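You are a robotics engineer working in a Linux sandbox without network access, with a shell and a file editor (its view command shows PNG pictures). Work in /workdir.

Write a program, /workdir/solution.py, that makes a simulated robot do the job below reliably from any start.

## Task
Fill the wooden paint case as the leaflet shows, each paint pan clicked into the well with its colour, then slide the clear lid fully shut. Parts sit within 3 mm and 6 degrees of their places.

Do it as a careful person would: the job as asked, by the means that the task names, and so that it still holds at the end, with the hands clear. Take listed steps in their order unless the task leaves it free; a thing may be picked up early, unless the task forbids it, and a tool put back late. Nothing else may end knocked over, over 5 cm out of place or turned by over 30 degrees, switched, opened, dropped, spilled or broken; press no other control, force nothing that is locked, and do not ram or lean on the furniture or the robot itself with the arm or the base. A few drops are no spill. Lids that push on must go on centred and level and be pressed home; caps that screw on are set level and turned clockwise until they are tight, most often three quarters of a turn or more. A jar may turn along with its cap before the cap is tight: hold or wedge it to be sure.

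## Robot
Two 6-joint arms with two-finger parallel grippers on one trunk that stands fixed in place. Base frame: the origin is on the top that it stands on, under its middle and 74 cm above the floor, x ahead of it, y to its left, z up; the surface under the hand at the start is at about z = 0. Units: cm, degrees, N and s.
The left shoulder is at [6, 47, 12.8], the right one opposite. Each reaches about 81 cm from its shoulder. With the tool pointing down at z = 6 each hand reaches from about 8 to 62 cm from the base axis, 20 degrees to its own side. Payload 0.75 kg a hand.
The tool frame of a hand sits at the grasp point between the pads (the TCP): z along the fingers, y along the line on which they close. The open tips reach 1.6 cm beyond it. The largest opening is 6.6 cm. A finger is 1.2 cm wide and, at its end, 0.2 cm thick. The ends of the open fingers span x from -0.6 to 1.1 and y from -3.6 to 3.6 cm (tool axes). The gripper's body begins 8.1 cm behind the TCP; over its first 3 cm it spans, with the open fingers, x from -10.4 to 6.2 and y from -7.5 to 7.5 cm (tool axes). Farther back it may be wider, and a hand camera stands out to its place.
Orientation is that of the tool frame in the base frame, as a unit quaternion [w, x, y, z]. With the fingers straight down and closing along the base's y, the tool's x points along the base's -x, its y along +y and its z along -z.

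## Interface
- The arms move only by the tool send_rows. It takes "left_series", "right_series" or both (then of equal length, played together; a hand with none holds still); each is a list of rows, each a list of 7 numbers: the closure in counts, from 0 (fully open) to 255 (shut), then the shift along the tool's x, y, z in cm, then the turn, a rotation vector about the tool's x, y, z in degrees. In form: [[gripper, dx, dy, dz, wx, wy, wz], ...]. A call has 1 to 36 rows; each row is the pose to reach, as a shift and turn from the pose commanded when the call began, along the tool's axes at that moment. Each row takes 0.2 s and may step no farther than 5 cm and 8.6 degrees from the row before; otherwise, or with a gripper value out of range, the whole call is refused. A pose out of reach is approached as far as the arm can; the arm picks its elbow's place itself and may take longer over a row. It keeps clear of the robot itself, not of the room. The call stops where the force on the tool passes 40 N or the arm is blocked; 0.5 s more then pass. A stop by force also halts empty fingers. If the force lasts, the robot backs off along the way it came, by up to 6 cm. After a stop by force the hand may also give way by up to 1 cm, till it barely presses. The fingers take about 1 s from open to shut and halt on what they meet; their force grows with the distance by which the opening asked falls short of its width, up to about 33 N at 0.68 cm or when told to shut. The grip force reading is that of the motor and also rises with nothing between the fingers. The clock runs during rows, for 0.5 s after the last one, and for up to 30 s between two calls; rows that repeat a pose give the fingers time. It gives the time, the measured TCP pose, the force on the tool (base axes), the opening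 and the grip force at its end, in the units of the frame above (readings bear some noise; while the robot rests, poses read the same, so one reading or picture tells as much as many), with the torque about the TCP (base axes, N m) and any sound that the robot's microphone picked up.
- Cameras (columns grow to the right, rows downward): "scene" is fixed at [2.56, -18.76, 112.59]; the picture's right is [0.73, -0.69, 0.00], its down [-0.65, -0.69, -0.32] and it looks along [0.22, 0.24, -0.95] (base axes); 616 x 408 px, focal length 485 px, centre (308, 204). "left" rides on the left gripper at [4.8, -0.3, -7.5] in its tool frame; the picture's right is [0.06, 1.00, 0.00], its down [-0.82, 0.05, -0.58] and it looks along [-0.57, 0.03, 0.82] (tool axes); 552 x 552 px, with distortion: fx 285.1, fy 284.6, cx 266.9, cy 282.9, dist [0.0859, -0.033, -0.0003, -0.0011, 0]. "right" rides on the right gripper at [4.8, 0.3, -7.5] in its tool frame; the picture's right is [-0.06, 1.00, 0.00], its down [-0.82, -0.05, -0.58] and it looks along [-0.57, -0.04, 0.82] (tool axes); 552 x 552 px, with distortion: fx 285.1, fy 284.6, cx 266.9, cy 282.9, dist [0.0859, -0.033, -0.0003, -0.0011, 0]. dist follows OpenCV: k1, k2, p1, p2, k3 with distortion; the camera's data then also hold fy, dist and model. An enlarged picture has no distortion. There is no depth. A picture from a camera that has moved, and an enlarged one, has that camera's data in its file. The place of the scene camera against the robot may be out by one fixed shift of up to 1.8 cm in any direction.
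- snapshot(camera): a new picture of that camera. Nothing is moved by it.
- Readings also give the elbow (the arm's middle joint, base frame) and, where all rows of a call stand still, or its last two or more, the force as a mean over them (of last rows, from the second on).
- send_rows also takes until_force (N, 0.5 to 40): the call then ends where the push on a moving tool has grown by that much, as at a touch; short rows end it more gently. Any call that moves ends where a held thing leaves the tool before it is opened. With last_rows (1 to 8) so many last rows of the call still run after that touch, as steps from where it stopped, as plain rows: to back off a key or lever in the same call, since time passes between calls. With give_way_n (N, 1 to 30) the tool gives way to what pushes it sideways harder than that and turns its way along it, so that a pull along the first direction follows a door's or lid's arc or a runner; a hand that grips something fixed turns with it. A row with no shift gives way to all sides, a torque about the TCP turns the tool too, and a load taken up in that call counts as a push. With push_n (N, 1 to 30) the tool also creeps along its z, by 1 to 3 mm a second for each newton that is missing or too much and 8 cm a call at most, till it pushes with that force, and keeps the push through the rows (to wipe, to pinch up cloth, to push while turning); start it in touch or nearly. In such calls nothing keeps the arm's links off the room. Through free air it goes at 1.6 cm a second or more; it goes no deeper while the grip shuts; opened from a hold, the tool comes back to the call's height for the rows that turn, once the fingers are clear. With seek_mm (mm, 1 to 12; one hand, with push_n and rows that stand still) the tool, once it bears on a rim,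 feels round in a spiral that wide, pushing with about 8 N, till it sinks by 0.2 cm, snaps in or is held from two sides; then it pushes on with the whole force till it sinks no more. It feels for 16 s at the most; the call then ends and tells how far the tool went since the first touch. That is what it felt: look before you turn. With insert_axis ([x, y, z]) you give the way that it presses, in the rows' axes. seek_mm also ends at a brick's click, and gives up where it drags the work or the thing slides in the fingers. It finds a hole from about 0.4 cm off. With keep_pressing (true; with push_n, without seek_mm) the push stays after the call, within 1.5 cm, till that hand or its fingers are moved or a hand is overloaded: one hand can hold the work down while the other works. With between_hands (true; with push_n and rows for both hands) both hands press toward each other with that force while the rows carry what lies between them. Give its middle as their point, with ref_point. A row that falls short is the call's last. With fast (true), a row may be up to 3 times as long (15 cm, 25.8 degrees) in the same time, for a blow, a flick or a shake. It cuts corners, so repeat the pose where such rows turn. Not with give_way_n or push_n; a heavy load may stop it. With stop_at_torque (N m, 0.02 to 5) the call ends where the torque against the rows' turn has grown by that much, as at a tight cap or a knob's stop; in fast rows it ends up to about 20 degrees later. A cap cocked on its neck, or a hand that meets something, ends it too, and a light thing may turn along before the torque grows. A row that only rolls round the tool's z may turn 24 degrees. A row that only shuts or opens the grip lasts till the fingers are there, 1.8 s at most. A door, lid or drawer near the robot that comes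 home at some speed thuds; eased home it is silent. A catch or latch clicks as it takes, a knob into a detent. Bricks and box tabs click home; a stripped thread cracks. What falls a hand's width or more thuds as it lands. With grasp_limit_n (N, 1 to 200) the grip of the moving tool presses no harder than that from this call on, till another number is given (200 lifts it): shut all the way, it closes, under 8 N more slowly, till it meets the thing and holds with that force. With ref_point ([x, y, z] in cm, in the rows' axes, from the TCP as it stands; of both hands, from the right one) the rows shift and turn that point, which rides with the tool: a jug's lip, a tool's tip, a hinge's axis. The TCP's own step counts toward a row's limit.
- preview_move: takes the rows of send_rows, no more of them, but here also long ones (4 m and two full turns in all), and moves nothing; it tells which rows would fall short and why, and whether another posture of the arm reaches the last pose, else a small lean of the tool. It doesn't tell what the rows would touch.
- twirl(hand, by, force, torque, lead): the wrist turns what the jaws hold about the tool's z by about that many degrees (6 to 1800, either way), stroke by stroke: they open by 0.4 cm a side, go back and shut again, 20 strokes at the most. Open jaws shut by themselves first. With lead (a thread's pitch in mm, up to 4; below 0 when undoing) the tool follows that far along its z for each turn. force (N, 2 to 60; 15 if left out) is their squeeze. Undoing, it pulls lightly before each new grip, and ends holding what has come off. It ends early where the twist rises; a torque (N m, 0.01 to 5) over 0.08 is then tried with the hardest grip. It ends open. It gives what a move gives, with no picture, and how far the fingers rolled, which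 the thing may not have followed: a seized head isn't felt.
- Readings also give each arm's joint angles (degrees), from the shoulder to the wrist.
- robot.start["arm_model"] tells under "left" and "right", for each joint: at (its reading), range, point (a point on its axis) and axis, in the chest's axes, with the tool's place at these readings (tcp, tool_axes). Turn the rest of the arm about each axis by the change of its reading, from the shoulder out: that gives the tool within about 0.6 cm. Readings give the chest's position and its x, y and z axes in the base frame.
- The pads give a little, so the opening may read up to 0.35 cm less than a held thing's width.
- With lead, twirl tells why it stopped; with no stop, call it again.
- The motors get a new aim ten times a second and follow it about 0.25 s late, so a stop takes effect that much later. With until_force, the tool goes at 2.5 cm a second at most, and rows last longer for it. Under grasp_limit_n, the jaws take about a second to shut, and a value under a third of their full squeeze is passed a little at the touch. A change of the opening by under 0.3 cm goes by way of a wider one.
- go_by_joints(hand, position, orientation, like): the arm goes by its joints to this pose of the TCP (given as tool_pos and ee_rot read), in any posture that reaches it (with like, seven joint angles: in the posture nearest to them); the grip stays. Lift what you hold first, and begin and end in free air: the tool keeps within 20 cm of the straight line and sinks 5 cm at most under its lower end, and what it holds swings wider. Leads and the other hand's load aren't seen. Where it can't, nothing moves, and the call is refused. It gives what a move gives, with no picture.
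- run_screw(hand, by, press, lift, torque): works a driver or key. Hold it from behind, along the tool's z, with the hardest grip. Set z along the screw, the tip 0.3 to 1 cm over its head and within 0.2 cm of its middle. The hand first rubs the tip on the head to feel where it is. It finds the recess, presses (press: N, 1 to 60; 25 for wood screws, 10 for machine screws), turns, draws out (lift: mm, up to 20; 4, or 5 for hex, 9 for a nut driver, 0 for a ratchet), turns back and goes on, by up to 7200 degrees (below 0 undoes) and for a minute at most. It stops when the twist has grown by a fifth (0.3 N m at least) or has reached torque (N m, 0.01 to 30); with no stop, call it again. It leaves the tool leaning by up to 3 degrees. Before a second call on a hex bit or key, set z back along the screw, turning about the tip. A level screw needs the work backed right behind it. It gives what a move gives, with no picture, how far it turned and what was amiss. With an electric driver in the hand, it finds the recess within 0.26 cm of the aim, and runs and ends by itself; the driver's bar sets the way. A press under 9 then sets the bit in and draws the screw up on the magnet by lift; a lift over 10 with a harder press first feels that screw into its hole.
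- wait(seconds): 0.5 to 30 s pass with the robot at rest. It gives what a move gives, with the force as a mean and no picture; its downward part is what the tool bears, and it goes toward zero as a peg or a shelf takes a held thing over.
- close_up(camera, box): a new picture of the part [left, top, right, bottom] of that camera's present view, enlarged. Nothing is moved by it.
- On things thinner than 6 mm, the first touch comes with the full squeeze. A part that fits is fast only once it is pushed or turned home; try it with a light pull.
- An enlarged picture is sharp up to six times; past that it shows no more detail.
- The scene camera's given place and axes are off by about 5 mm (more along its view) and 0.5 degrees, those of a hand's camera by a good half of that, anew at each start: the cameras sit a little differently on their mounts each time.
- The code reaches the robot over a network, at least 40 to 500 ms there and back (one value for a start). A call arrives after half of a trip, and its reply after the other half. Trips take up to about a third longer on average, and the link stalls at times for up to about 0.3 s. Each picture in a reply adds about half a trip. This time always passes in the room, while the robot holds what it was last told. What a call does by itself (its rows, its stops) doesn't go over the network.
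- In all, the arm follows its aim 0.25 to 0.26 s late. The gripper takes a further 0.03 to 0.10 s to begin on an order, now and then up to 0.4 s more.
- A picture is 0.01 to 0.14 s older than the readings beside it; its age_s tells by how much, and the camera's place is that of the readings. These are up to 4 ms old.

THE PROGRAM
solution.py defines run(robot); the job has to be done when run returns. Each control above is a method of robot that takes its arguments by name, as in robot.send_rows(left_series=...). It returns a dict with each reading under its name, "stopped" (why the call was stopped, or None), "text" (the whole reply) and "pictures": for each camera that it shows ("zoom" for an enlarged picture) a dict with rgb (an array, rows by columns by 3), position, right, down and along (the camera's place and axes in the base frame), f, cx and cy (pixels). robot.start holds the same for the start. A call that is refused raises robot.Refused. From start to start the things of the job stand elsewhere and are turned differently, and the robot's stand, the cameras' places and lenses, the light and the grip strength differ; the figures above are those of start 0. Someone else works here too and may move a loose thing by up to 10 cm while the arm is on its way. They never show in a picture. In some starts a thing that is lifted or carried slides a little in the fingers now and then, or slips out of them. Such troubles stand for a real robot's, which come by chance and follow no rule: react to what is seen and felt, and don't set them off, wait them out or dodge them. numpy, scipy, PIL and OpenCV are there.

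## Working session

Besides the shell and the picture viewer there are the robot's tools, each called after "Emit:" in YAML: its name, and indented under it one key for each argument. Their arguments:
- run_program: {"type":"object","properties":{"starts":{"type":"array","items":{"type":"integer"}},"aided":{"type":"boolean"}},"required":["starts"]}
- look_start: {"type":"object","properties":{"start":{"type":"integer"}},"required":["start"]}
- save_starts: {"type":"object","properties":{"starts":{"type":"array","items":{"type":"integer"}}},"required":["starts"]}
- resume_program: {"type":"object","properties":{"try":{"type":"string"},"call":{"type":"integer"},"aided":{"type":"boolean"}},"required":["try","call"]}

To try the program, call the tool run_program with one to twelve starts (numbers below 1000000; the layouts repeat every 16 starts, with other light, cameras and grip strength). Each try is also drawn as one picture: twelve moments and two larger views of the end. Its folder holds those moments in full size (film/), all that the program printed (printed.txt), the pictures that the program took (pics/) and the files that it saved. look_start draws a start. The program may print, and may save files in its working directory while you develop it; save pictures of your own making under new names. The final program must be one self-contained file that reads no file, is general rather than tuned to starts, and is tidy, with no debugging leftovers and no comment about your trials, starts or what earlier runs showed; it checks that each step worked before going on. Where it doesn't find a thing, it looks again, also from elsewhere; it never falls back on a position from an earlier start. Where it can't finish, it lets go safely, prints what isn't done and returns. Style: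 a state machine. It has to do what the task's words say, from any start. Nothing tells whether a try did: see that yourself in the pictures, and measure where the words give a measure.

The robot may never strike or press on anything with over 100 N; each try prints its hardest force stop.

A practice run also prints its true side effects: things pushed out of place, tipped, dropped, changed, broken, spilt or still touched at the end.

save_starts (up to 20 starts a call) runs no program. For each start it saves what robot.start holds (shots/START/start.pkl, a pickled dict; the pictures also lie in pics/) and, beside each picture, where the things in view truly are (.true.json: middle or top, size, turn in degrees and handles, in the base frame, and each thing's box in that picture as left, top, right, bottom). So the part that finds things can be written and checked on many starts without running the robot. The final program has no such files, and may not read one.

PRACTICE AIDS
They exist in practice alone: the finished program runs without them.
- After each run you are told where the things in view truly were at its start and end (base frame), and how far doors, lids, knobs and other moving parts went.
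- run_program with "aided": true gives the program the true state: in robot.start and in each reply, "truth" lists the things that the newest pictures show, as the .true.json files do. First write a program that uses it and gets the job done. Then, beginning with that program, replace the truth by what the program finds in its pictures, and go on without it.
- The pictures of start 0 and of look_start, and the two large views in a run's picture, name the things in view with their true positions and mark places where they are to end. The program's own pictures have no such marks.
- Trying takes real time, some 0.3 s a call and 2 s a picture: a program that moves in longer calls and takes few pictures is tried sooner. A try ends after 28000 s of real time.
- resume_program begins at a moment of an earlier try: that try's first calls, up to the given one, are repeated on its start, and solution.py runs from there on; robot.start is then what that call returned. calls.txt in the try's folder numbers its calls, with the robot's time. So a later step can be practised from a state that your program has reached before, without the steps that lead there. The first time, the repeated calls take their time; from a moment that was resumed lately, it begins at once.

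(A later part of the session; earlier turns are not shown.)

```bash
cd /workdir && ls && wc -l src/* && cat src/00_base.py src/10_arm.py
```

```text
dev
pics
runs
shots
solution.py
src
start0
tmp
  156 src/00_base.py
  313 src/10_arm.py
  266 src/20_view.py
  133 src/30_shapes.py
  165 src/40_find.py
  233 src/50_plan.py
  562 src/60_job.py
 1828 total
"""Fill the paint case as its leaflet shows and slide the lid shut.

Both arms first calibrate themselves by looking at the case, whose shape is known.  Every part is
then located, in the hand and in the case, by fitting its edges to the pictures of a hand camera.
Units are cm, degrees, N and s; a pose is a 4 x 4 matrix.
"""
import copy
import itertools
import math
from collections import Counter, namedtuple
from contextlib import suppress

import cv2
import numpy as np
from scipy.optimize import least_squares
from scipy.spatial import ConvexHull
from scipy.spatial.transform import Rotation


class Trouble(Exception):
    """A step did not work; the state machine decides how to go on."""


class Missing(Trouble):
    """A part is not where it was taken to be."""


# ---------------------------------------------------------------------------------------------
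# Poses and solids
# ---------------------------------------------------------------------------------------------

inv = np.linalg.inv
norm = np.linalg.norm
UP = np.array([0.0, 0.0, 1.0])


def turn(x=0.0, y=0.0, z=0.0):
    """Rotation matrix of a rotation vector."""
    return cv2.Rodrigues(np.radians([x, y, z]))[0]


def rotvec(R):
    return np.degrees(Rotation.from_matrix(R).as_rotvec())


def pose(p=(0, 0, 0), R=None):
    T = np.eye(4)
    T[:3, 3] = p
    if R is not None:
        T[:3, :3] = R
    return T


def flat(x, y, yaw=0.0, z=0.0):
    """Pose of something that lies level."""
    return pose((x, y, z), turn(z=yaw))


def blend(A, B, share):
    return A @ twist(untwist(inv(A) @ B) * share)


def twist(v):
    """Pose from a shift and a rotation vector."""
    return pose(v[:3], turn(*v[3:]))


def untwist(T):
    return np.r_[T[:3, 3], rotvec(T[:3, :3])]


def raised(T, dz):
    return pose((0, 0, dz)) @ T


def apply(T, points):
    return np.asarray(points, float) @ T[:3, :3].T + T[:3, 3]


def yaw_of(T):
    return math.degrees(math.atan2(T[1, 0], T[0, 0]))


def tilt_of(T):
    return math.degrees(math.acos(np.clip(T[2, 2], -1, 1)))


def levelled(T, z=0.0):
    return flat(T[0, 3], T[1, 3], yaw_of(T), z)


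def wrap(angle, period=360.0):
    return (angle + period / 2) % period - period / 2


def apart(A, B):
    """Horizontal distance between two poses."""
    return norm(A[:2, 3] - B[:2, 3])


def shifted(A, B):
    """How far a point 10 cm from the origin can be apart between two level poses."""
    return apart(A, B) + 10 * math.radians(abs(wrap(yaw_of(A) - yaw_of(B))))


def tool_down(p, yaw=0.0, pitch=0.0):
    """Tool pose with the fingers down, leaning by pitch toward the heading yaw."""
    return pose(p, turn(z=yaw) @ turn(y=-pitch) @ np.diag([-1.0, 1.0, -1.0]))


def corners(xs, ys, zs):
    return np.array(list(itertools.product(xs, ys, zs)), float)


def ring(radius, z, n=32, centre=(0.0, 0.0)):
    a = np.arange(n) * 2 * np.pi / n
    return np.c_[centre[0] + radius * np.cos(a), centre[1] + radius * np.sin(a), np.full(n, z)]


class Solid:
    """A convex body, kept as its faces' planes."""

    def __init__(self, points, planes=None):
        self.points = np.asarray(points, float)
        if planes is None:
            planes = np.unique(ConvexHull(self.points).equations.round(6), axis=0)
        self.planes = planes

    def at(self, T):
        return Solid(apply(T, self.points), self.planes @ inv(T))

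    def grown(self, margin):
        return Solid(self.points, self.planes - (0, 0, 0, margin))

    def distance(self, points):
        """Distance of the points from the body (a lower bound; negative inside)."""
        return (points @ self.planes[:, :3].T + self.planes[:, 3]).max(axis=-1)

    def hides(self, points, eye, margin):
        """Which points the body, grown by margin, hides from the eye."""
        start = points @ self.planes[:, :3].T + self.planes[:, 3] - margin
        end = self.planes[:, :3] @ eye + self.planes[:, 3] - margin
        cross = start / (start - end + 1e-12)
        enter = np.where(start > 0, cross, 0).max(axis=1)
        leave = np.where(end > 0, cross, 1).min(axis=1)
        return ~((start > 0) & (end > 0)).any(axis=1) & (enter < leave)


def box(xs, ys, zs):
    return Solid(corners(xs, ys, zs))


def post(radius, bottom, top):
    return Solid(np.r_[ring(radius, bottom, 12), ring(radius, top, 12)])


# ---------------------------------------------------------------------------------------------
# Arms
# ---------------------------------------------------------------------------------------------

UPPER_ARM, FOREARM, HAND, ELBOW_KINK = 30.594, 30.0, 19.97, 11.31
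LINK_TO_TOOL = np.array([[0.0, 0.0, 1.0], [0.0, 1.0, 0.0], [-1.0, 0.0, 0.0]])
JOINT_MIN = np.array([-165, -98, 33, -110, 15, -165])
JOINT_MAX = np.array([165, 64, 173, 110, 120, 165])
WIDEST = 6.6
FINGERTIP = 1.6
STIFFNESS = np.array([75.0, 460.0, 395.0, 18.0, 65.0, 18.0])  # N cm for each degree of lag

# Calibration: joint offsets, camera on its mount, shift of the base, sag under the arm's weight.
CAL_SIGMA = np.r_[[0.8] * 3, [3.0] * 3, [0.3] * 3, [0.3] * 3, 0.6, 0.3, 0.3, [0.3] * 3]


def closure_for(width):
    return int(round(255 * np.clip(1 - width / WIDEST, 0, 1)))


def finger_solids(width):
    """The two fingers in the tool frame: a wedge and a knuckle each."""
    solids = []
    for s in (1, -1):
        y = s * width / 2
        wedge = np.r_[corners((-0.15, 0.9), (y, y + s * 0.2), (FINGERTIP,)),
                      corners((-1.3, 2.9), (y, y + s * 2.2), (-5.0,))]
        solids += [Solid(wedge), box((-3.5, 3.55), (y, y + s * 2.3), (-8.1, -5.3))]
    return solids


def hand_points(width):
    """Points on the skin of the hand, in the tool frame."""
    points = []
    for h in (0, 0.5, 1, 1.6, 2.3, 3.2, 4.5, 6.6, 8.5):
        ys = np.array([width / 2, width / 2 + min(0.2 + 0.3 * h, 2.3)])
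        points.append(corners((-0.6 - 0.2 * h, 0.2, 0.9 + 0.33 * h), np.r_[ys, -ys], (FINGERTIP - h,)))
    points.append(corners(np.linspace(-4, 6.2, 4), np.linspace(-7.5, 7.5, 6), (-8.1, -11.1)))
    points.append(corners((-7, -10.4), (-4, 0, 4), (-8.1, -11.1)))
    points.append(corners((-13.5, -9, -4, 4), (-4, 0, 4), (-11.5, -15, -19)))
    return np.concatenate(points)


HAND_BLOCK = Solid(hand_points(WIDEST))


class Arm:
    """One arm: its calibrated kinematics, its hand camera and moves that allow for friction."""

    def __init__(self, robot, side):
        self.robot, self.side = robot, side
        self.sign = 1 if side == "left" else -1
        self.shoulder = np.add(robot.start["chest position"],
                               robot.start["arm_model"][side]["point"][1])
        self.cal = np.zeros(len(CAL_SIGMA))
        self.balance = np.ones(3)
        self.closure = 0
        self.heard = []
        self.read(robot.start)
        self.mount = inv(self.nominal(self.q)) @ camera_pose(robot.start["pictures"][side])
        self.aim = self.q.copy()
        self.last_view = View(self, robot.start["pictures"][side])

    # Kinematics.  Joint vectors are in terms of the readings; poses are true ones.

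    def links(self, q):
        waist = turn(z=q[0])
        elbow = self.shoulder + waist @ turn(y=q[1] + ELBOW_KINK)[:, 2] * UPPER_ARM
        forearm = waist @ turn(y=q[1] + q[2] - 90)
        wrist = elbow + forearm[:, 0] * FOREARM
        R = forearm @ turn(x=q[3]) @ turn(y=q[4]) @ turn(x=q[5]) @ LINK_TO_TOOL
        return elbow, wrist, pose(wrist + HAND * R[:, 2], R)

    def nominal(self, q):
        return self.links(q)[2]

    def nominal_joints(self, T):
        w = T[:3, 3] - HAND * T[:3, 2] - self.shoulder
        r, d = math.hypot(w[0], w[1]), norm(w)
        if not 3 < d < UPPER_ARM + FOREARM:
            return None
        waist = math.degrees(math.atan2(w[1], w[0]))
        inner = math.acos((UPPER_ARM ** 2 + FOREARM ** 2 - d * d) / (2 * UPPER_ARM * FOREARM))
        rise = math.acos((UPPER_ARM ** 2 + d * d - FOREARM ** 2) / (2 * UPPER_ARM * d))
        elbow = 180 + ELBOW_KINK - math.degrees(inner)
        shoulder = 90 - ELBOW_KINK - math.degrees(math.atan2(w[2], r) + rise)
        M = (turn(z=waist) @ turn(y=shoulder + elbow - 90)).T @ T[:3, :3] @ LINK_TO_TOOL.T
        wrist = math.atan2(M[1, 0], -M[2, 0]), math.acos(np.clip(M[0, 0], -1, 1)), \
            math.atan2(M[0, 1], M[0, 2])
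        return np.r_[waist, shoulder, elbow, np.degrees(wrist)]

    @staticmethod
    def levers(q):
        """How much of the arm's weight bears on shoulder, elbow and wrist (0 to 1)."""
        wrist = math.cos(math.radians(q[1] + q[2] + q[4] - 90))
        elbow = 0.8 * math.cos(math.radians(q[1] + q[2] - 90)) + 0.2 * wrist
        shoulder = 0.55 * math.sin(math.radians(q[1] + ELBOW_KINK)) + 0.45 * elbow
        return np.array([shoulder, elbow, wrist])

    def offsets(self, q, cal):
        offsets = cal[:6].copy()
        offsets[[1, 2, 4]] += cal[15:18] * self.levers(q)
        return offsets

    def forward(self, q, cal=None):
        cal = self.cal if cal is None else cal
        return pose(cal[12:15]) @ self.nominal(q + self.offsets(q, cal))

    def camera(self, q, cal=None):
        cal = self.cal if cal is None else cal
        return self.forward(q, cal) @ self.mount @ twist(cal[6:12])

    def joints(self, T):
        """Joints that put the tool at T, or None if it is out of reach."""
        q = self.nominal_joints(pose(-self.cal[12:15]) @ T)
        if q is None:
            return None
        q = q - self.offsets(q - self.cal[:6], self.cal)
        return q if np.all((q >= JOINT_MIN) & (q <= JOINT_MAX)) else None

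    @property
    def tool(self):
        return self.forward(self.q)

    def heading(self, p):
        """Direction of a point as seen from the shoulder."""
        return math.degrees(math.atan2(p[1] - self.shoulder[1], p[0] - self.shoulder[0]))

    def skin(self, q, hand):
        """Points on the hand and the forearm."""
        elbow, wrist, T = self.links(q + self.cal[:6])
        forearm = np.linspace(wrist, elbow, 6)[:, None] + corners((-3, 3), (-3, 3), (-3,))
        return np.r_[apply(T, hand), forearm.reshape(-1, 3)] + self.cal[12:15]

    def solids(self, q):
        """The hand and the forearm as bodies."""
        elbow, wrist, _ = self.links(q + self.cal[:6])
        forearm = np.array([wrist, elbow])[:, None] + corners(*[(-3, 3)] * 3) + self.cal[12:15]
        return [HAND_BLOCK.at(self.forward(q)), Solid(forearm.reshape(-1, 3))]

    # Motion

    def read(self, reply):
        w, x, y, z = reply[self.side + "_ee_rot"]
        T = pose(reply[self.side + "_tool_pos"], Rotation.from_quat([x, y, z, w]).as_matrix())
        self.q = self.nominal_joints(T)
        self.width = reply[self.side + "_width"]

    def sync(self):
        """Command the present pose outright, so that the commanded pose is known."""
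        T = self.nominal(self.rest())
        x, y, z, w = Rotation.from_matrix(T[:3, :3]).as_quat().tolist()
        try:
            self.read(self.robot.go_by_joints(hand=self.side, position=T[:3, 3].tolist(),
                                              orientation=[w, x, y, z]))
            self.aim = self.nominal_joints(T)
        except self.robot.Refused:
            self.aim = self.q.copy()

    def drag(self, q, way):
        """How far the aim has to lead the joints for them to move the given way (+1, 0, -1)."""
        load = max(self.levers(q)[0], 0.1)
        sag = np.array([0, 1.4 * load + 0.07, 0.4, 0, 0.05, 0])
        friction = np.array([0.08, 0.35 + 0.55 * load, 0.35, 0.12, 0.1, 0.15])
        return way * friction - sag

    def send(self, aims, closure=None):
        """Send one row for each aim, then one for a new closure.  Tells whether all of them ran."""
        back = inv(self.nominal(self.aim))
        rows = [[self.closure, *untwist(back @ self.nominal(a)).tolist()] for a in aims]
        if closure is not None:
            self.closure = closure
            rows.append([closure, *rows[-1][1:]])
        reply = self.robot.send_rows(**{self.side + "_series": rows})
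        self.read(reply)
        self.heard += [line for line in reply["text"].splitlines() if line.startswith("heard")]
        if reply["stopped"] or "out of reach" in reply["text"]:
            self.aim = self.q.copy()
            return False
        self.aim = np.array(aims[-1])
        return True

    def drive(self, aims):
        """Send any number of aims, in as many calls as the rows' limits need."""
        chain, last = [], self.aim
        for aim in aims:
            step = untwist(inv(self.nominal(last)) @ self.nominal(aim))
            n = math.ceil(max(norm(step[:3]) / 4.5, norm(step[3:]) / 7.5, 0.01))
            chain += list(np.linspace(last, aim, n + 1)[1:])
            last = aim
        while chain:
            back = inv(self.nominal(self.aim))
            n = 1
            while n < min(36, len(chain)) and norm(untwist(back @ self.nominal(chain[n]))[3:]) < 140:
                n += 1
            if not self.send(chain[:n]):
                return False
            chain = chain[n:]
        return True

    def follow(self, path, speed=3.2):
        """Move along a path of joint vectors, at speed cm a row."""
        path = np.array([self.q, *path])
        poses = [self.nominal(q) for q in path]
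        steps = [untwist(inv(a) @ b) for a, b in zip(poses, poses[1:])]
        clock = np.cumsum([0] + [max(norm(s[:3]) / speed, norm(s[3:]) / min(2.2 * speed, 6.5), 1e-6)
                                 for s in steps])
        rows = math.ceil(clock[-1]) + 1
        ticks = np.cumsum([0.5] + [1.0] * (rows - 2) + [0.5])
        way, last, aims = np.zeros(6), self.q, []
        for t in ticks / ticks[-1] * clock[-1]:
            q = np.array([np.interp(t, clock, column) for column in path.T])
            way = np.where(np.abs(q - last) > 0.02, np.sign(q - last), way)
            aims.append(q + self.drag(q, way))
            last = q
        return self.drive(aims)

    def line(self, start, end):
        """Joint path for a straight move between two poses, or None if it is out of reach."""
        step = untwist(inv(start) @ end)
        n = math.ceil(max(norm(step[:3]), norm(step[3:]) / 4, 1))
        path = [self.joints(start @ twist(step * k / n)) for k in range(1, n + 1)]
        if any(q is None for q in path) or np.abs(np.diff(path, axis=0)).max(initial=0) > 45:
            return None
        return path

    def glide(self, goal, speed=2.0):
        """Move straight to the goal."""
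        path = self.line(self.tool, goal) or [self.joints(goal)]
        if path[-1] is None or np.abs(path[0] - self.q).max() > 45:
            raise Trouble(f"the {self.side} hand cannot reach where it has to go")
        return self.follow(path, speed)

    def rest(self):
        """The aim at which no joint creeps."""
        return self.q + self.drag(self.q, 0)

    def slopes(self, point):
        """How a point that rides with the tool shifts, and the tool turns, for a degree of each joint."""
        T = self.tool
        moved = [self.forward(self.q + d) for d in 0.1 * np.eye(6)]
        return np.array([np.r_[apply(M, point) - apply(T, point), rotvec(M[:3, :3] @ T[:3, :3].T)]
                         for M in moved]).T / 0.1

    def miss(self, goal, point):
        """How far such a point, and the tool's turn, are from where they would be at the goal."""
        T = self.tool
        return np.r_[apply(T, point) - apply(goal, point), rotvec(T[:3, :3] @ goal[:3, :3].T)]

    def led(self, change):
        """The aim at which the joints make a small change and the others stay."""
        way = np.sign(change)
        lead = way * np.maximum(way * (self.aim - self.q), way * self.drag(self.q, 0.7 * way))
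        return np.where(np.abs(change) > 0.02, self.q + change + lead, self.rest())

    def settle(self, goal, point, tolerance, tries=6):
        """Bring a point that rides with the tool to where it is when the tool is at goal.

        tolerance holds the shifts and turns allowed, in base axes.  The large joints stick and
        slip, so the wrist does as much as it can.  Tells whether the tolerance was met.
        """
        for _ in range(tries):
            error = self.miss(goal, point) / tolerance
            if np.abs(error).max() < 1:
                break
            slopes = self.slopes(point) / np.array(tolerance)[:, None]
            for joints in ([4], [3], [5], [3, 4], [3, 4, 5], [1, 3, 4, 5], [0, 1, 3, 4, 5], list(range(6))):
                change = np.zeros(6)
                change[joints] = np.linalg.lstsq(slopes[:, joints], -error, rcond=1e-3)[0]
                if np.abs(error + slopes @ change).max() < 0.7:
                    break
            if not self.drive([self.led(change)]):
                break
        return np.abs(self.miss(goal, point) / tolerance).max() < 1

    def load(self):
        """The downward force that the shoulder's lag stands for."""
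        lag = (self.aim - self.q - self.drag(self.q, 1))[1]
        return lag * STIFFNESS[1] / norm(self.tool[:2, 3] - self.shoulder[:2])

    def lower(self, goal, point, force=6.0, step=0.3):
        """Go down to the goal in small steps by the shoulder, while the wrist steers the point.

        Ends early where the tool bears on something.  Gives the height that is left.
        """
        weights, joints = 1 / np.array([0.05, 0.05, 0.05, 2.0, 2.0, 0.7]), [0, 1, 3, 4, 5]
        for _ in range(10):
            error = self.miss(goal, point)
            log('   lower', error, round(self.load(), 1))  #dev
            if error[2] < 0.1 or self.load() > force:
                break
            error[2] = min(error[2], step)
            change = np.zeros(6)
            slopes = self.slopes(point)[:, joints] * weights[:, None]
            change[joints] = np.linalg.lstsq(slopes, -error * weights, rcond=1e-3)[0]
            if not self.drive([self.led(change)]):
                break
        return self.miss(goal, point)[2]

    def bear(self, force, point):
        """The aim at which a point that touches something pushes on it with the force (base axes)."""
        torque = np.degrees(self.slopes(point)[:3].T @ force)
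        lag = torque / STIFFNESS
        return self.q + lag + self.drag(self.q, np.clip(lag / 0.3, -1, 1) * (1, 1, 0, 0, 0, 0))

    def grip(self, width, aim=None):
        """Open or shut the fingers to a width."""
        self.send([self.rest() if aim is None else aim], closure_for(width))

    def look(self):
        picture = self.robot.snapshot(camera=self.side)["pictures"][self.side]
        self.last_view = View(self, picture)
        return self.last_view
```

```bash
cd /workdir && cat src/20_view.py src/30_shapes.py
```

```text
# ---------------------------------------------------------------------------------------------
# Pictures and edge fitting
# ---------------------------------------------------------------------------------------------

TABLE_TINT = np.array([1.07, 1.0, 0.82])
PAINT = dict(red=(2, 9, 0.6), orange=(22, 8, 0.66), yellow=(44, 8, 0.66),
             green=(131, 30, 0.36), blue=(222, 18, 0.45), purple=(277, 22, 0.36))
PINK = (350, 14, 0.3)

# What grows across an edge, toward its inside, as weights on red, green and blue.
BRIGHT, DARK, ANY = (0.34, 0.33, 0.33), (-0.34, -0.33, -0.33), (0, 0, 0)
TINT = dict(red=(1, -0.5, -0.5), orange=(1, 0, -1), yellow=(0.5, 0.5, -1),
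            green=(-0.8, 1, -0.2), blue=(-0.8, -0.2, 1), purple=(0.3, -1, 0.7))

Blob = namedtuple("Blob", "colour pixel outline")
Fit = namedtuple("Fit", "pose score count weight")


def camera_pose(picture):
    u, _, v = np.linalg.svd(np.array([picture["right"], picture["down"], picture["along"]]).T)
    return pose(picture["position"], u @ v)


def segment(a, b, inward, contrast, spacing=0.4):
    """Samples along a straight edge: place, direction, way to the inside, contrast."""
    a, b = np.array(a, float), np.array(b, float)
    n = max(2, round(norm(b - a) / spacing))
    places = a + ((np.arange(n) + 0.7) / (n + 0.4))[:, None] * (b - a)
    return np.c_[places, np.tile(np.r_[(b - a) / norm(b - a), inward, contrast], (n, 1))]


def rectangle(xs, ys, z, contrast, spacing=0.4, corner=0.0):
    edges = []
    for k, s in ((0, 1), (1, -1)):
        edges.append(segment((xs[0] + corner, ys[k], z), (xs[1] - corner, ys[k], z), (0, s, 0),
                             contrast, spacing))
        edges.append(segment((xs[k], ys[0] + corner, z), (xs[k], ys[1] - corner, z), (s, 0, 0),
                             contrast, spacing))
    return np.concatenate(edges)


def circle(centre, radius, z, contrast, n=24):
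    out = ring(1, 0, n)
    return np.c_[ring(radius, z, n, centre), np.cross(UP, out), -out, np.tile(contrast, (n, 1))]


def silhouette(points, eye, contrast, spacing=0.2):
    """Samples along the outline that a convex cloud of points shows to the eye."""
    middle = points.mean(axis=0)
    along = (middle - eye) / norm(middle - eye)
    across = np.linalg.svd(along[None])[2][1:]
    seen = (points - eye) @ across.T / np.maximum((points - eye) @ along, 0.1)[:, None]
    loop = points[cv2.convexHull(seen.astype(np.float32), returnPoints=False)[:, 0]]
    loop = np.r_[loop, loop[:1]]
    length = np.cumsum(np.r_[0, norm(np.diff(loop, axis=0), axis=1)])
    marks = np.arange(spacing / 2, length[-1], spacing)
    k = np.searchsorted(length, marks) - 1
    direction = (loop[k + 1] - loop[k]) / (length[k + 1] - length[k])[:, None]
    places = loop[k] + direction * (marks - length[k])[:, None]
    return np.c_[places, direction, middle - places, np.tile(contrast, (len(k), 1))]


def white_balance(rgb):
    """Gains that give the table, which fills most of the picture, its usual tint."""
    pixels = rgb[:240:3, ::3].reshape(-1, 3).astype(float)
    light = pixels.max(axis=1)
    plain = pixels[(light > 90) & (light < 250) & (pixels.min(axis=1) > 0.6 * light)]
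    return TABLE_TINT / np.median(plain / plain[:, 1:2], axis=0) if len(plain) > 500 else np.ones(3)


class View:
    """A picture of a hand camera, with the joints at which it was taken."""

    def __init__(self, arm, picture):
        self.arm, self.q, self.width = arm, arm.q.copy(), arm.width
        self.rgb = picture["rgb"].astype(np.float32) * (arm.balance / 255).astype(np.float32)
        self.smooth = cv2.GaussianBlur(self.rgb, (0, 0), 0.7)
        self.hsv = cv2.cvtColor(self.smooth, cv2.COLOR_RGB2HSV)
        self.focal = np.array([picture["f"], picture.get("fy", picture["f"])], float)
        self.centre = np.array([picture["cx"], picture["cy"]], float) - 0.5
        self.lens = np.array(picture.get("dist", np.zeros(5)), float)
        self.size = np.array(self.rgb.shape[1::-1])
        self.place()

    def place(self):
        """Put the camera and the fingers where the arm's present calibration has them."""
        self.pose, self.tool = self.arm.camera(self.q), self.arm.forward(self.q)
        self.back, self.eye = inv(self.pose), self.pose[:3, 3]
        self.hand = [solid.at(self.tool) for solid in finger_solids(self.width)]

    def from_joints(self, q):
        """What the camera would have in view at other joint angles, with the fingers open."""
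        other = copy.copy(self)
        other.q, other.width = q, WIDEST
        other.place()
        return other

    def project(self, points):
        c = apply(self.back, points)
        x, y = (c[:, :2] / np.maximum(c[:, 2:], 1e-3)).T
        k1, k2, p1, p2, k3 = self.lens
        r = np.minimum(x * x + y * y, 2.2)
        gain = 1 + r * (k1 + r * (k2 + r * k3))
        x, y = np.clip(x, -9, 9), np.clip(y, -9, 9)
        bent = np.c_[x * gain + 2 * p1 * x * y + p2 * (r + 2 * x * x),
                     y * gain + 2 * p2 * x * y + p1 * (r + 2 * y * y)]
        return bent * self.focal + self.centre

    def on_plane(self, pixels, z):
        """Where the pixels' rays meet the level plane at height z."""
        plain = ((np.reshape(pixels, (-1, 1, 2)) - self.centre) / self.focal).astype(float)
        plain = cv2.undistortPoints(plain, np.eye(3), self.lens)[:, 0]
        rays = np.c_[plain, np.ones(len(plain))] @ self.pose[:3, :3].T
        reach = (z - self.eye[2]) / np.minimum(rays[:, 2], -1e-3)
        return self.eye + rays * np.where(reach > 0, reach, 1e4)[:, None]

    def sees(self, points, covers=(), margin=0.1, border=3):
        """Which points lie in the picture, hidden neither by the fingers nor by the covers."""
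        pixels = self.project(points)
        seen = np.all((pixels > border) & (pixels < self.size - 1 - border), axis=1)
        for solids, grown in ((self.hand, 0.12), (covers, margin)):
            for solid in solids:
                seen &= ~solid.hides(points, self.eye, grown)
        return seen

    def sample(self, image, pixels):
        pixels = pixels.astype(np.float32)
        return cv2.remap(image, pixels[..., 0], pixels[..., 1], cv2.INTER_LINEAR,
                         borderMode=cv2.BORDER_REPLICATE)

    def mask(self, hue, spread, saturation):
        h, s, v = self.hsv.transpose(2, 0, 1)
        return (np.abs(wrap(h - hue)) < spread) & (s > saturation) & (v > 0.13)

    @staticmethod
    def patches(mask, colour=None, least=12):
        outlines = cv2.findContours(mask.astype(np.uint8), cv2.RETR_EXTERNAL, cv2.CHAIN_APPROX_NONE)[0]
        blobs = []
        for outline in outlines:
            m = cv2.moments(outline)
            if m["m00"] >= least:
                blobs.append(Blob(colour, np.array([m["m10"], m["m01"]]) / m["m00"], outline[:, 0]))
        return blobs

    def paint_blobs(self, least=12):
        return [blob for colour in PAINT for blob in self.patches(self.mask(*PAINT[colour]), colour, least)]

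    def footprint(self, blob, z):
        """Middle, length, width and direction of a blob, were it to lie at height z."""
        points = self.on_plane(blob.outline, z)[:, :2].astype(np.float32)
        middle, (a, b), angle = cv2.minAreaRect(points)
        return np.array(middle), max(a, b), min(a, b), angle if a >= b else angle + 90

    def find_edges(self, pixels, normals, contrast, reach):
        """Search along the normals for each edge: its distance and whether there is one."""
        steps = np.arange(-reach - 0.5, reach + 0.6, 0.5)
        profile = self.sample(self.smooth, pixels[:, None] + steps[:, None] * normals[:, None])
        slope = (profile[:, 2:] - profile[:, :-2]) / (profile.mean(axis=(1, 2))[:, None, None] + 0.08)
        steps = steps[1:-1]
        signed = np.einsum("nsc,nc->ns", slope, contrast)
        strength = np.where(contrast.any(axis=1)[:, None], signed, norm(slope, axis=2) * 0.6)
        peaks = np.zeros_like(strength)
        inner = strength[:, 1:-1]
        peaks[:, 1:-1] = inner * ((inner >= strength[:, :-2]) & (inner >= strength[:, 2:]))
        k = np.clip((np.sqrt(np.maximum(peaks, 0)) * (1 - 0.5 * (steps / reach) ** 2)).argmax(axis=1),
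                    1, len(steps) - 2)
        rows = np.arange(len(k))
        a, b, c = strength[rows, k - 1], strength[rows, k], strength[rows, k + 1]
        fine = np.clip(0.5 * (a - c) / np.minimum(a - 2 * b + c, -1e-9), -0.5, 0.5)
        return steps[k] + 0.5 * fine, peaks[rows, k] > 0.025

    def fit(self, edges_for, start, sigma, reach=8.0, covers=(), frame=None):
        """Fit an edge model, beginning at the pose start.

        sigma tells how far the pose may be from start, as shift and turn in the given frame.
        The score is the share of the visible samples that have an edge where the model has one.
        """
        frame = start if frame is None else frame
        rest = inv(frame) @ start
        prior = np.diag(1 / np.square(sigma))
        x, T = np.zeros(6), start
        stages = [reach] + [r for r in (14, 9, 6, 4, 2.5) if r < reach] + [2.0, 2.0]
        for stage in stages:
            edges = edges_for(apply(inv(T), self.eye))
            edges = edges[self.sees(apply(T, edges[:, :3]), covers)]
            if len(edges) < 8:
                return Fit(start, 0.0, 0, np.zeros((6, 6)))
            points = edges[:, :3]
            pixels = self.project(apply(T, points))
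            along = self.project(apply(T, points + 0.01 * edges[:, 3:6])) - pixels
            inside = self.project(apply(T, points + 0.01 * edges[:, 6:9])) - pixels
            normals = along[:, ::-1] * [-1, 1] / (norm(along, axis=1)[:, None] + 1e-12)
            normals *= np.where((normals * inside).sum(axis=1) < 0, -1, 1)[:, None]
            offset, found = self.find_edges(pixels, normals, edges[:, 9:], stage)
            slopes = np.array([((self.project(apply(frame @ twist(x + d) @ rest, points)) - pixels)
                                * normals).sum(axis=1) * 1e3 for d in 1e-3 * np.eye(6)]).T
            step = np.zeros(6)
            for scale in (0.7, 0.5, 0.35, 0.25, 0.25):
                weight = found / (1 + ((offset - slopes @ step) / (scale * stage)) ** 2)
                weighted = slopes.T * weight
                step = np.linalg.solve(weighted @ slopes + prior, weighted @ offset - prior @ x)
            x += step
            T = frame @ twist(x) @ rest
        good = found & (np.abs(offset - slopes @ step) < 1.0)
        return Fit(T, good.mean(), int(good.sum()), weighted @ slopes)

    def find_outline(self, edges, floor, covers):
        """Level poses, up to half a turn, at which a flat edge model matches the picture."""
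        scale, span, tint = 5.0, min(1.2 * self.eye[2], 40.0), edges[0, 9:]
        middle = self.eye[:2] + 0.3 * self.eye[2] * self.pose[:2, 2]
        axis = np.arange(-span, span, 1 / scale)
        grid = np.dstack([*np.meshgrid(middle[0] + axis, middle[1] + axis),
                          np.full((len(axis),) * 2, floor + edges[0, 2])])
        coarse = grid[2::4, 2::4]
        seen = self.sees(coarse.reshape(-1, 3), covers).reshape(coarse.shape[:2]).astype(np.float32)
        pixels = self.project(grid.reshape(-1, 3)).reshape(*grid.shape[:2], 2)
        shade = np.log(self.sample(self.smooth, pixels) + 0.03) @ tint.astype(np.float32)
        slopes = np.array(np.gradient(shade)[::-1])
        slopes *= cv2.resize(cv2.erode(seen, None), shade.shape) / (norm(slopes, axis=0) + 0.03)
        half = int(norm(edges[:, :2], axis=1).max() * scale) + 3
        guesses = []
        for yaw in np.linspace(0, 180, int(half * 1.5), endpoint=False):
            R = turn(z=yaw)
            columns, rows = (edges[:, :3] @ R[:2].T * scale + half).round().astype(int).T
            match = 0
            for slope, inward in zip(slopes, R[:2] @ edges[:, 6:9].T * np.sign(edges[:, 9:] @ tint)):
                template = np.zeros((2 * half + 1,) * 2, np.float32)
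                np.add.at(template, (rows, columns), inward / len(edges))
                match = match + cv2.filter2D(slope, -1, template, borderType=cv2.BORDER_CONSTANT)
            _, best, _, (column, row) = cv2.minMaxLoc(match)
            guesses.append((best, flat(*grid[row, column, :2], yaw, floor)))
        guesses.sort(key=lambda guess: -guess[0])
        return [(match, T) for k, (match, T) in enumerate(guesses)
                if all(apart(T, better) > 2 for _, better in guesses[:k])]

    def constellation(self, marks, slack):
        """Level poses at which coloured discs (colour, x, y, z, radius) match the paint blobs."""
        blobs = self.paint_blobs(least=5)
        pairs = []
        for k, (colour, x, y, z, radius) in enumerate(marks):
            for blob in (b for b in blobs if b.colour == colour):
                place = self.on_plane(blob.pixel, z)[0]
                size = math.sqrt(cv2.contourArea(blob.outline) / np.pi) + 0.5
                if 0.5 < size * apply(self.back, place)[2] / self.focal[0] / radius < 1.5:
                    pairs.append((k, complex(x, y), complex(*place[:2])))
        if len(pairs) < 3:
            return []
        mark, model, seen = map(np.array, zip(*pairs))
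        guesses = {}
        for i, j in itertools.combinations(range(len(pairs)), 2):
            if abs(model[j] - model[i]) < 1:
                continue
            spin = (seen[j] - seen[i]) / (model[j] - model[i])
            if abs(abs(spin) - 1) > slack:
                continue
            error = np.abs(seen[i] + spin * (model - model[i]) - seen)
            hits = np.flatnonzero(error < 0.3 + 2.5 * slack)
            if len(set(mark[hits])) >= 3:
                a, b = model[hits], seen[hits]
                spin = np.vdot(a - a.mean(), b - b.mean())
                origin = b.mean() - a.mean() * spin / abs(spin)
                guesses[tuple(hits)] = (len(set(mark[hits])),
                                        flat(origin.real, origin.imag, np.angle(spin, deg=True)))
        return sorted(guesses.values(), key=lambda guess: -guess[0])


# ---------------------------------------------------------------------------------------------
# The things.  Each has its origin under its middle; the case's x points to its open end.
# ---------------------------------------------------------------------------------------------

WELL_FLOOR, TRAY_TOP, GROOVE_FLOOR, CASE_TOP = 1.75, 2.2, 3.4, 4.3
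LIPS_END = 10.1
WELLS = dict(red=(2.7, 4.4), orange=(-2.3, 4.4), yellow=(-7.3, 4.4),
             green=(2.7, -0.6), blue=(-2.3, -0.6), purple=(-7.3, -0.6))
RECESSES = dict(palette=((5.625, 9.775), (-2.475, 6.275)), eraser=((5.325, 9.675), (-5.975, -3.825)),
                brush=((-9.95, 4.35), (-5.6, -4.2)))
CASE_WALLS = [box((-11.5, 10.1), (7.6, 8.6), (0, CASE_TOP)), box((-11.5, 10.1), (-8.6, -7.6), (0, CASE_TOP)),
              box((-11.5, -10.5), (-8.6, 8.6), (0, CASE_TOP)), box((10.5, 11.5), (-8.6, 8.6), (0, GROOVE_FLOOR))]
TRAY = box((-10.5, 10.5), (-7.6, 7.6), (0, TRAY_TOP))
CASE_BLOCK = box((-11.5, 11.5), (-8.6, 8.6), (0, CASE_TOP))
PAINT_RADIUS, PAINT_LEVEL = 1.44, 1.5
LID_TOP, KNOB_X = 0.3, 10.0


def rounded_block(length, width, height, corner, bevel):
    """Points on a block with round upright corners and bevelled upper and lower edges."""
    points = []
    for a in np.radians([0, 30, 60, 90]):
        radius, rise = corner - bevel * (1 - math.cos(a)), bevel * (1 - math.sin(a))
        for z in (rise, height - rise):
            arc = ring(radius, z, 24)
            arc[:, :2] += np.sign(arc[:, :2].round(9)) * [length / 2 - corner, width / 2 - corner]
            points.append(arc)
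    return np.concatenate(points)


PAN_SKIN = np.r_[ring(1.6, 0.0, 64), ring(1.6, 1.5, 64)]
ERASER_SKIN = rounded_block(4.2, 2.0, 1.5, 0.2, 0.15)
PALETTE_SKIN = rounded_block(4.0, 8.6, 1.5, 0.5, 0.08)
BRUSH_SKIN = np.concatenate([ring(r, x, 24)[:, [2, 0, 1]] + (0, 0, 0.6)
                             for x, r in ((-3.65, 0.6), (5.3, 0.6), (6.9, 0.3), (7.0, 0.2))])
BRISTLE_SKIN = np.concatenate([ring(r, x, 12)[:, [2, 0, 1]] + (0, 0, 0.6)
                               for x, r in ((-7.0, 0.03), (-6.4, 0.33), (-5.8, 0.42), (-5.4, 0.38))])
KNOB_SKIN = rounded_block(1.6, 5.6, 1.8, 0.15, 0.1) + (KNOB_X, 0, LID_TOP)
KNOB = box((KNOB_X - 0.8, KNOB_X + 0.8), (-2.8, 2.8), (0, 2.1))


def pan_edges(colour):
    return lambda eye: circle((0, 0), PAINT_RADIUS, PAINT_LEVEL, TINT[colour], 48)


def eraser_edges(eye):
    return silhouette(ERASER_SKIN, eye, (1, -1, 0))


def brush_edges(eye):
    handle, bristles = silhouette(BRUSH_SKIN, eye, TINT["red"]), silhouette(BRISTLE_SKIN, eye, ANY)
    ferrule = circle((0, 0), 0.6, -3.65, TINT["red"], 20)[:, [2, 0, 1, 5, 3, 4, 6, 7, 8, 9, 10, 11]]
    ferrule[:, 6:9] = (1, 0, 0)
    ferrule = ferrule[ferrule[:, 1:3] @ (eye[1:] - (0, 0.6)) > 0.25 * norm(eye[1:])]
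    ferrule[:, 2] += 0.6
    return np.r_[handle[handle[:, 0] > -3.6], ferrule, bristles[bristles[:, 0] < -5.45]]


PALETTE_RIM = np.concatenate([rectangle((-1.72, 1.72), ys, 1.5, DARK, 0.2, 0.3)
                              for ys in ((-4.02, -0.15), (0.15, 4.02))])
LID_FRAME = np.r_[rectangle((-9.68, 10.32), (-7.2, 7.2), LID_TOP, TINT["blue"], 0.3, 0.5),
                  rectangle((-9.36, 10.02), (-6.9, 6.9), LID_TOP, -np.array(TINT["blue"]), 0.3, 0.4)]


def palette_edges(eye):
    return np.r_[PALETTE_RIM, silhouette(PALETTE_SKIN, eye, ANY, 0.3)]


def lid_edges(eye):
    frame = LID_FRAME[~KNOB.hides(LID_FRAME[:, :3], eye, 0.1)]
    return np.r_[frame, silhouette(KNOB_SKIN, eye, TINT["orange"], 0.2)]


def case_edges(eye, filled):
    sunk = []
    for colour, well in WELLS.items():
        if colour in filled:
            sunk.append(circle(well, PAINT_RADIUS, WELL_FLOOR + PAINT_LEVEL, DARK, 32))
        else:
            sunk += [circle(well, 0.9, WELL_FLOOR, TINT[colour]), circle(well, 1.66, TRAY_TOP, DARK)]
    sunk += [rectangle(*sides, TRAY_TOP, DARK) for name, sides in RECESSES.items() if name not in filled]
    sunk = np.concatenate(sunk)
    for wall in CASE_WALLS:
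        sunk = sunk[~wall.hides(sunk[:, :3], eye, 0.1)]
    rim = [segment((-11.5, -8.6, CASE_TOP), (-11.5, 8.6, CASE_TOP), (1, 0, 0), ANY),
           segment((-10.5, -7.6, CASE_TOP), (-10.5, 7.6, CASE_TOP), (-1, 0, 0), BRIGHT),
           segment((11.5, -7.6, GROOVE_FLOOR), (11.5, 7.6, GROOVE_FLOOR), (-1, 0, 0), ANY),
           segment((10.5, -7.6, GROOVE_FLOOR), (10.5, 7.6, GROOVE_FLOOR), (1, 0, 0), BRIGHT)]
    for s in (1, -1):
        rim += [segment((-11.5, s * 8.6, CASE_TOP), (10.1, s * 8.6, CASE_TOP), (0, -s, 0), ANY),
                segment((-10.5, s * 7.6, CASE_TOP), (10.1, s * 7.6, CASE_TOP), (0, s, 0), BRIGHT)]
    return np.concatenate([sunk, *rim])


def finger_edges(eye):
    lines = (((-0.15, 1.65), (0.82, 1.65), (0, -1)), ((-0.15, 1.65), (-0.68, -1.9), (1, 0)),
             ((0.84, 1.65), (1.32, 0.2), (-1, 0)))
    return np.concatenate([segment((a[0], y, a[1]), (b[0], y, b[1]), (inward[0], 0, inward[1]), DARK, 0.1)
                           for a, b, inward in lines for y in (-WIDEST / 2, WIDEST / 2)])


def case_marks(filled):
    return [(colour, *well, WELL_FLOOR + PAINT_LEVEL, PAINT_RADIUS) if colour in filled
            else (colour, *well, WELL_FLOOR, 0.9) for colour, well in WELLS.items()]


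# A grip: its place, the direction in which the fingers close, its width, the fingertips' height.
Grip = namedtuple("Grip", "x y closing width tips")
# period: the turn after which the part looks the same.  seat: its pose in the case.
Part = namedtuple("Part", "edges solids grips period seat")
PARTS = {colour: Part(pan_edges(colour), [Solid(PAN_SKIN[::4])], [Grip(0, 0, 90, 3.2, 0.75)], 15,
                      flat(*well, z=WELL_FLOOR)) for colour, well in WELLS.items()}
PARTS["palette"] = Part(palette_edges, [box((-2, 2), (-4.3, 4.3), (0, 1.5))],
                        [Grip(0, 0, 90, 0.3, 0.6), Grip(0, 0, 0, 4.0, 0.7)], 180, flat(7.7, 1.9, z=WELL_FLOOR))
PARTS["eraser"] = Part(eraser_edges, [box((-2.1, 2.1), (-1, 1), (0, 1.5))],
                       [Grip(0, 0, 90, 2.0, 0.7), Grip(0, 0, 0, 4.2, 0.7)], 180, flat(7.5, -4.9, z=WELL_FLOOR))
PARTS["brush"] = Part(brush_edges, [box((-7, 7), (-0.6, 0.6), (0, 1.2))],
                      [Grip(1.5, 0, 90, 1.2, 0.28), Grip(-0.8, 0, 90, 1.2, 0.28)], 360, flat(-2.8, -4.9, z=1.9))
PARTS["lid"] = Part(lid_edges, [box((-11, 11), (-8, 8), (0, LID_TOP)), KNOB],
                    [Grip(KNOB_X, 0, 0, 1.6, 0.55)], 360, flat(0.5, 0, z=GROOVE_FLOOR))
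CASE_GRIPS = [Grip(-11, 1.9, 0, 1.0, 2.7), Grip(0.2, 8.1, 90, 1.0, 2.7), Grip(0.2, -8.1, 90, 1.0, 2.7)]
LID_NOSE = np.array([-11.0, 0.0, 0.0])
LID_ENTRY = flat(21.9, 0, z=GROOVE_FLOOR)  # the lid with its nose on the ledge of the open end

LEAFLET = Solid(np.r_[corners((-21, 21), (-9.9, 9.7), (0,)), corners((-21, 21), (5.2, 6.0), (26.5,))])
LEAFLET_MARKS = [(colour, x, y, z, 0.6) for colours, xs, y, z in (
    (PAINT, (-6.43, -3.83, -1.15, 3.57, 6.28, 8.97), 3.52, 23.32),
    (("yellow", "orange", "red"), (12.2, 14.16, 16.13), -5.5, 7.53),
    (("purple", "blue", "green"), (12.2, 14.16, 16.13), -6.48, 5.82)) for colour, x in zip(colours, xs)]
CARTON = box((-7.5, 7.5), (-10, 10), (0, 13))
CARDBOARD = (32, 12, 0.42)
ARM_BASE = [post(8.0, 0, 17)]
MAST = [post(5.3, 0, 5), post(3.6, 5, 10), post(2.0, 10, 110)]
```

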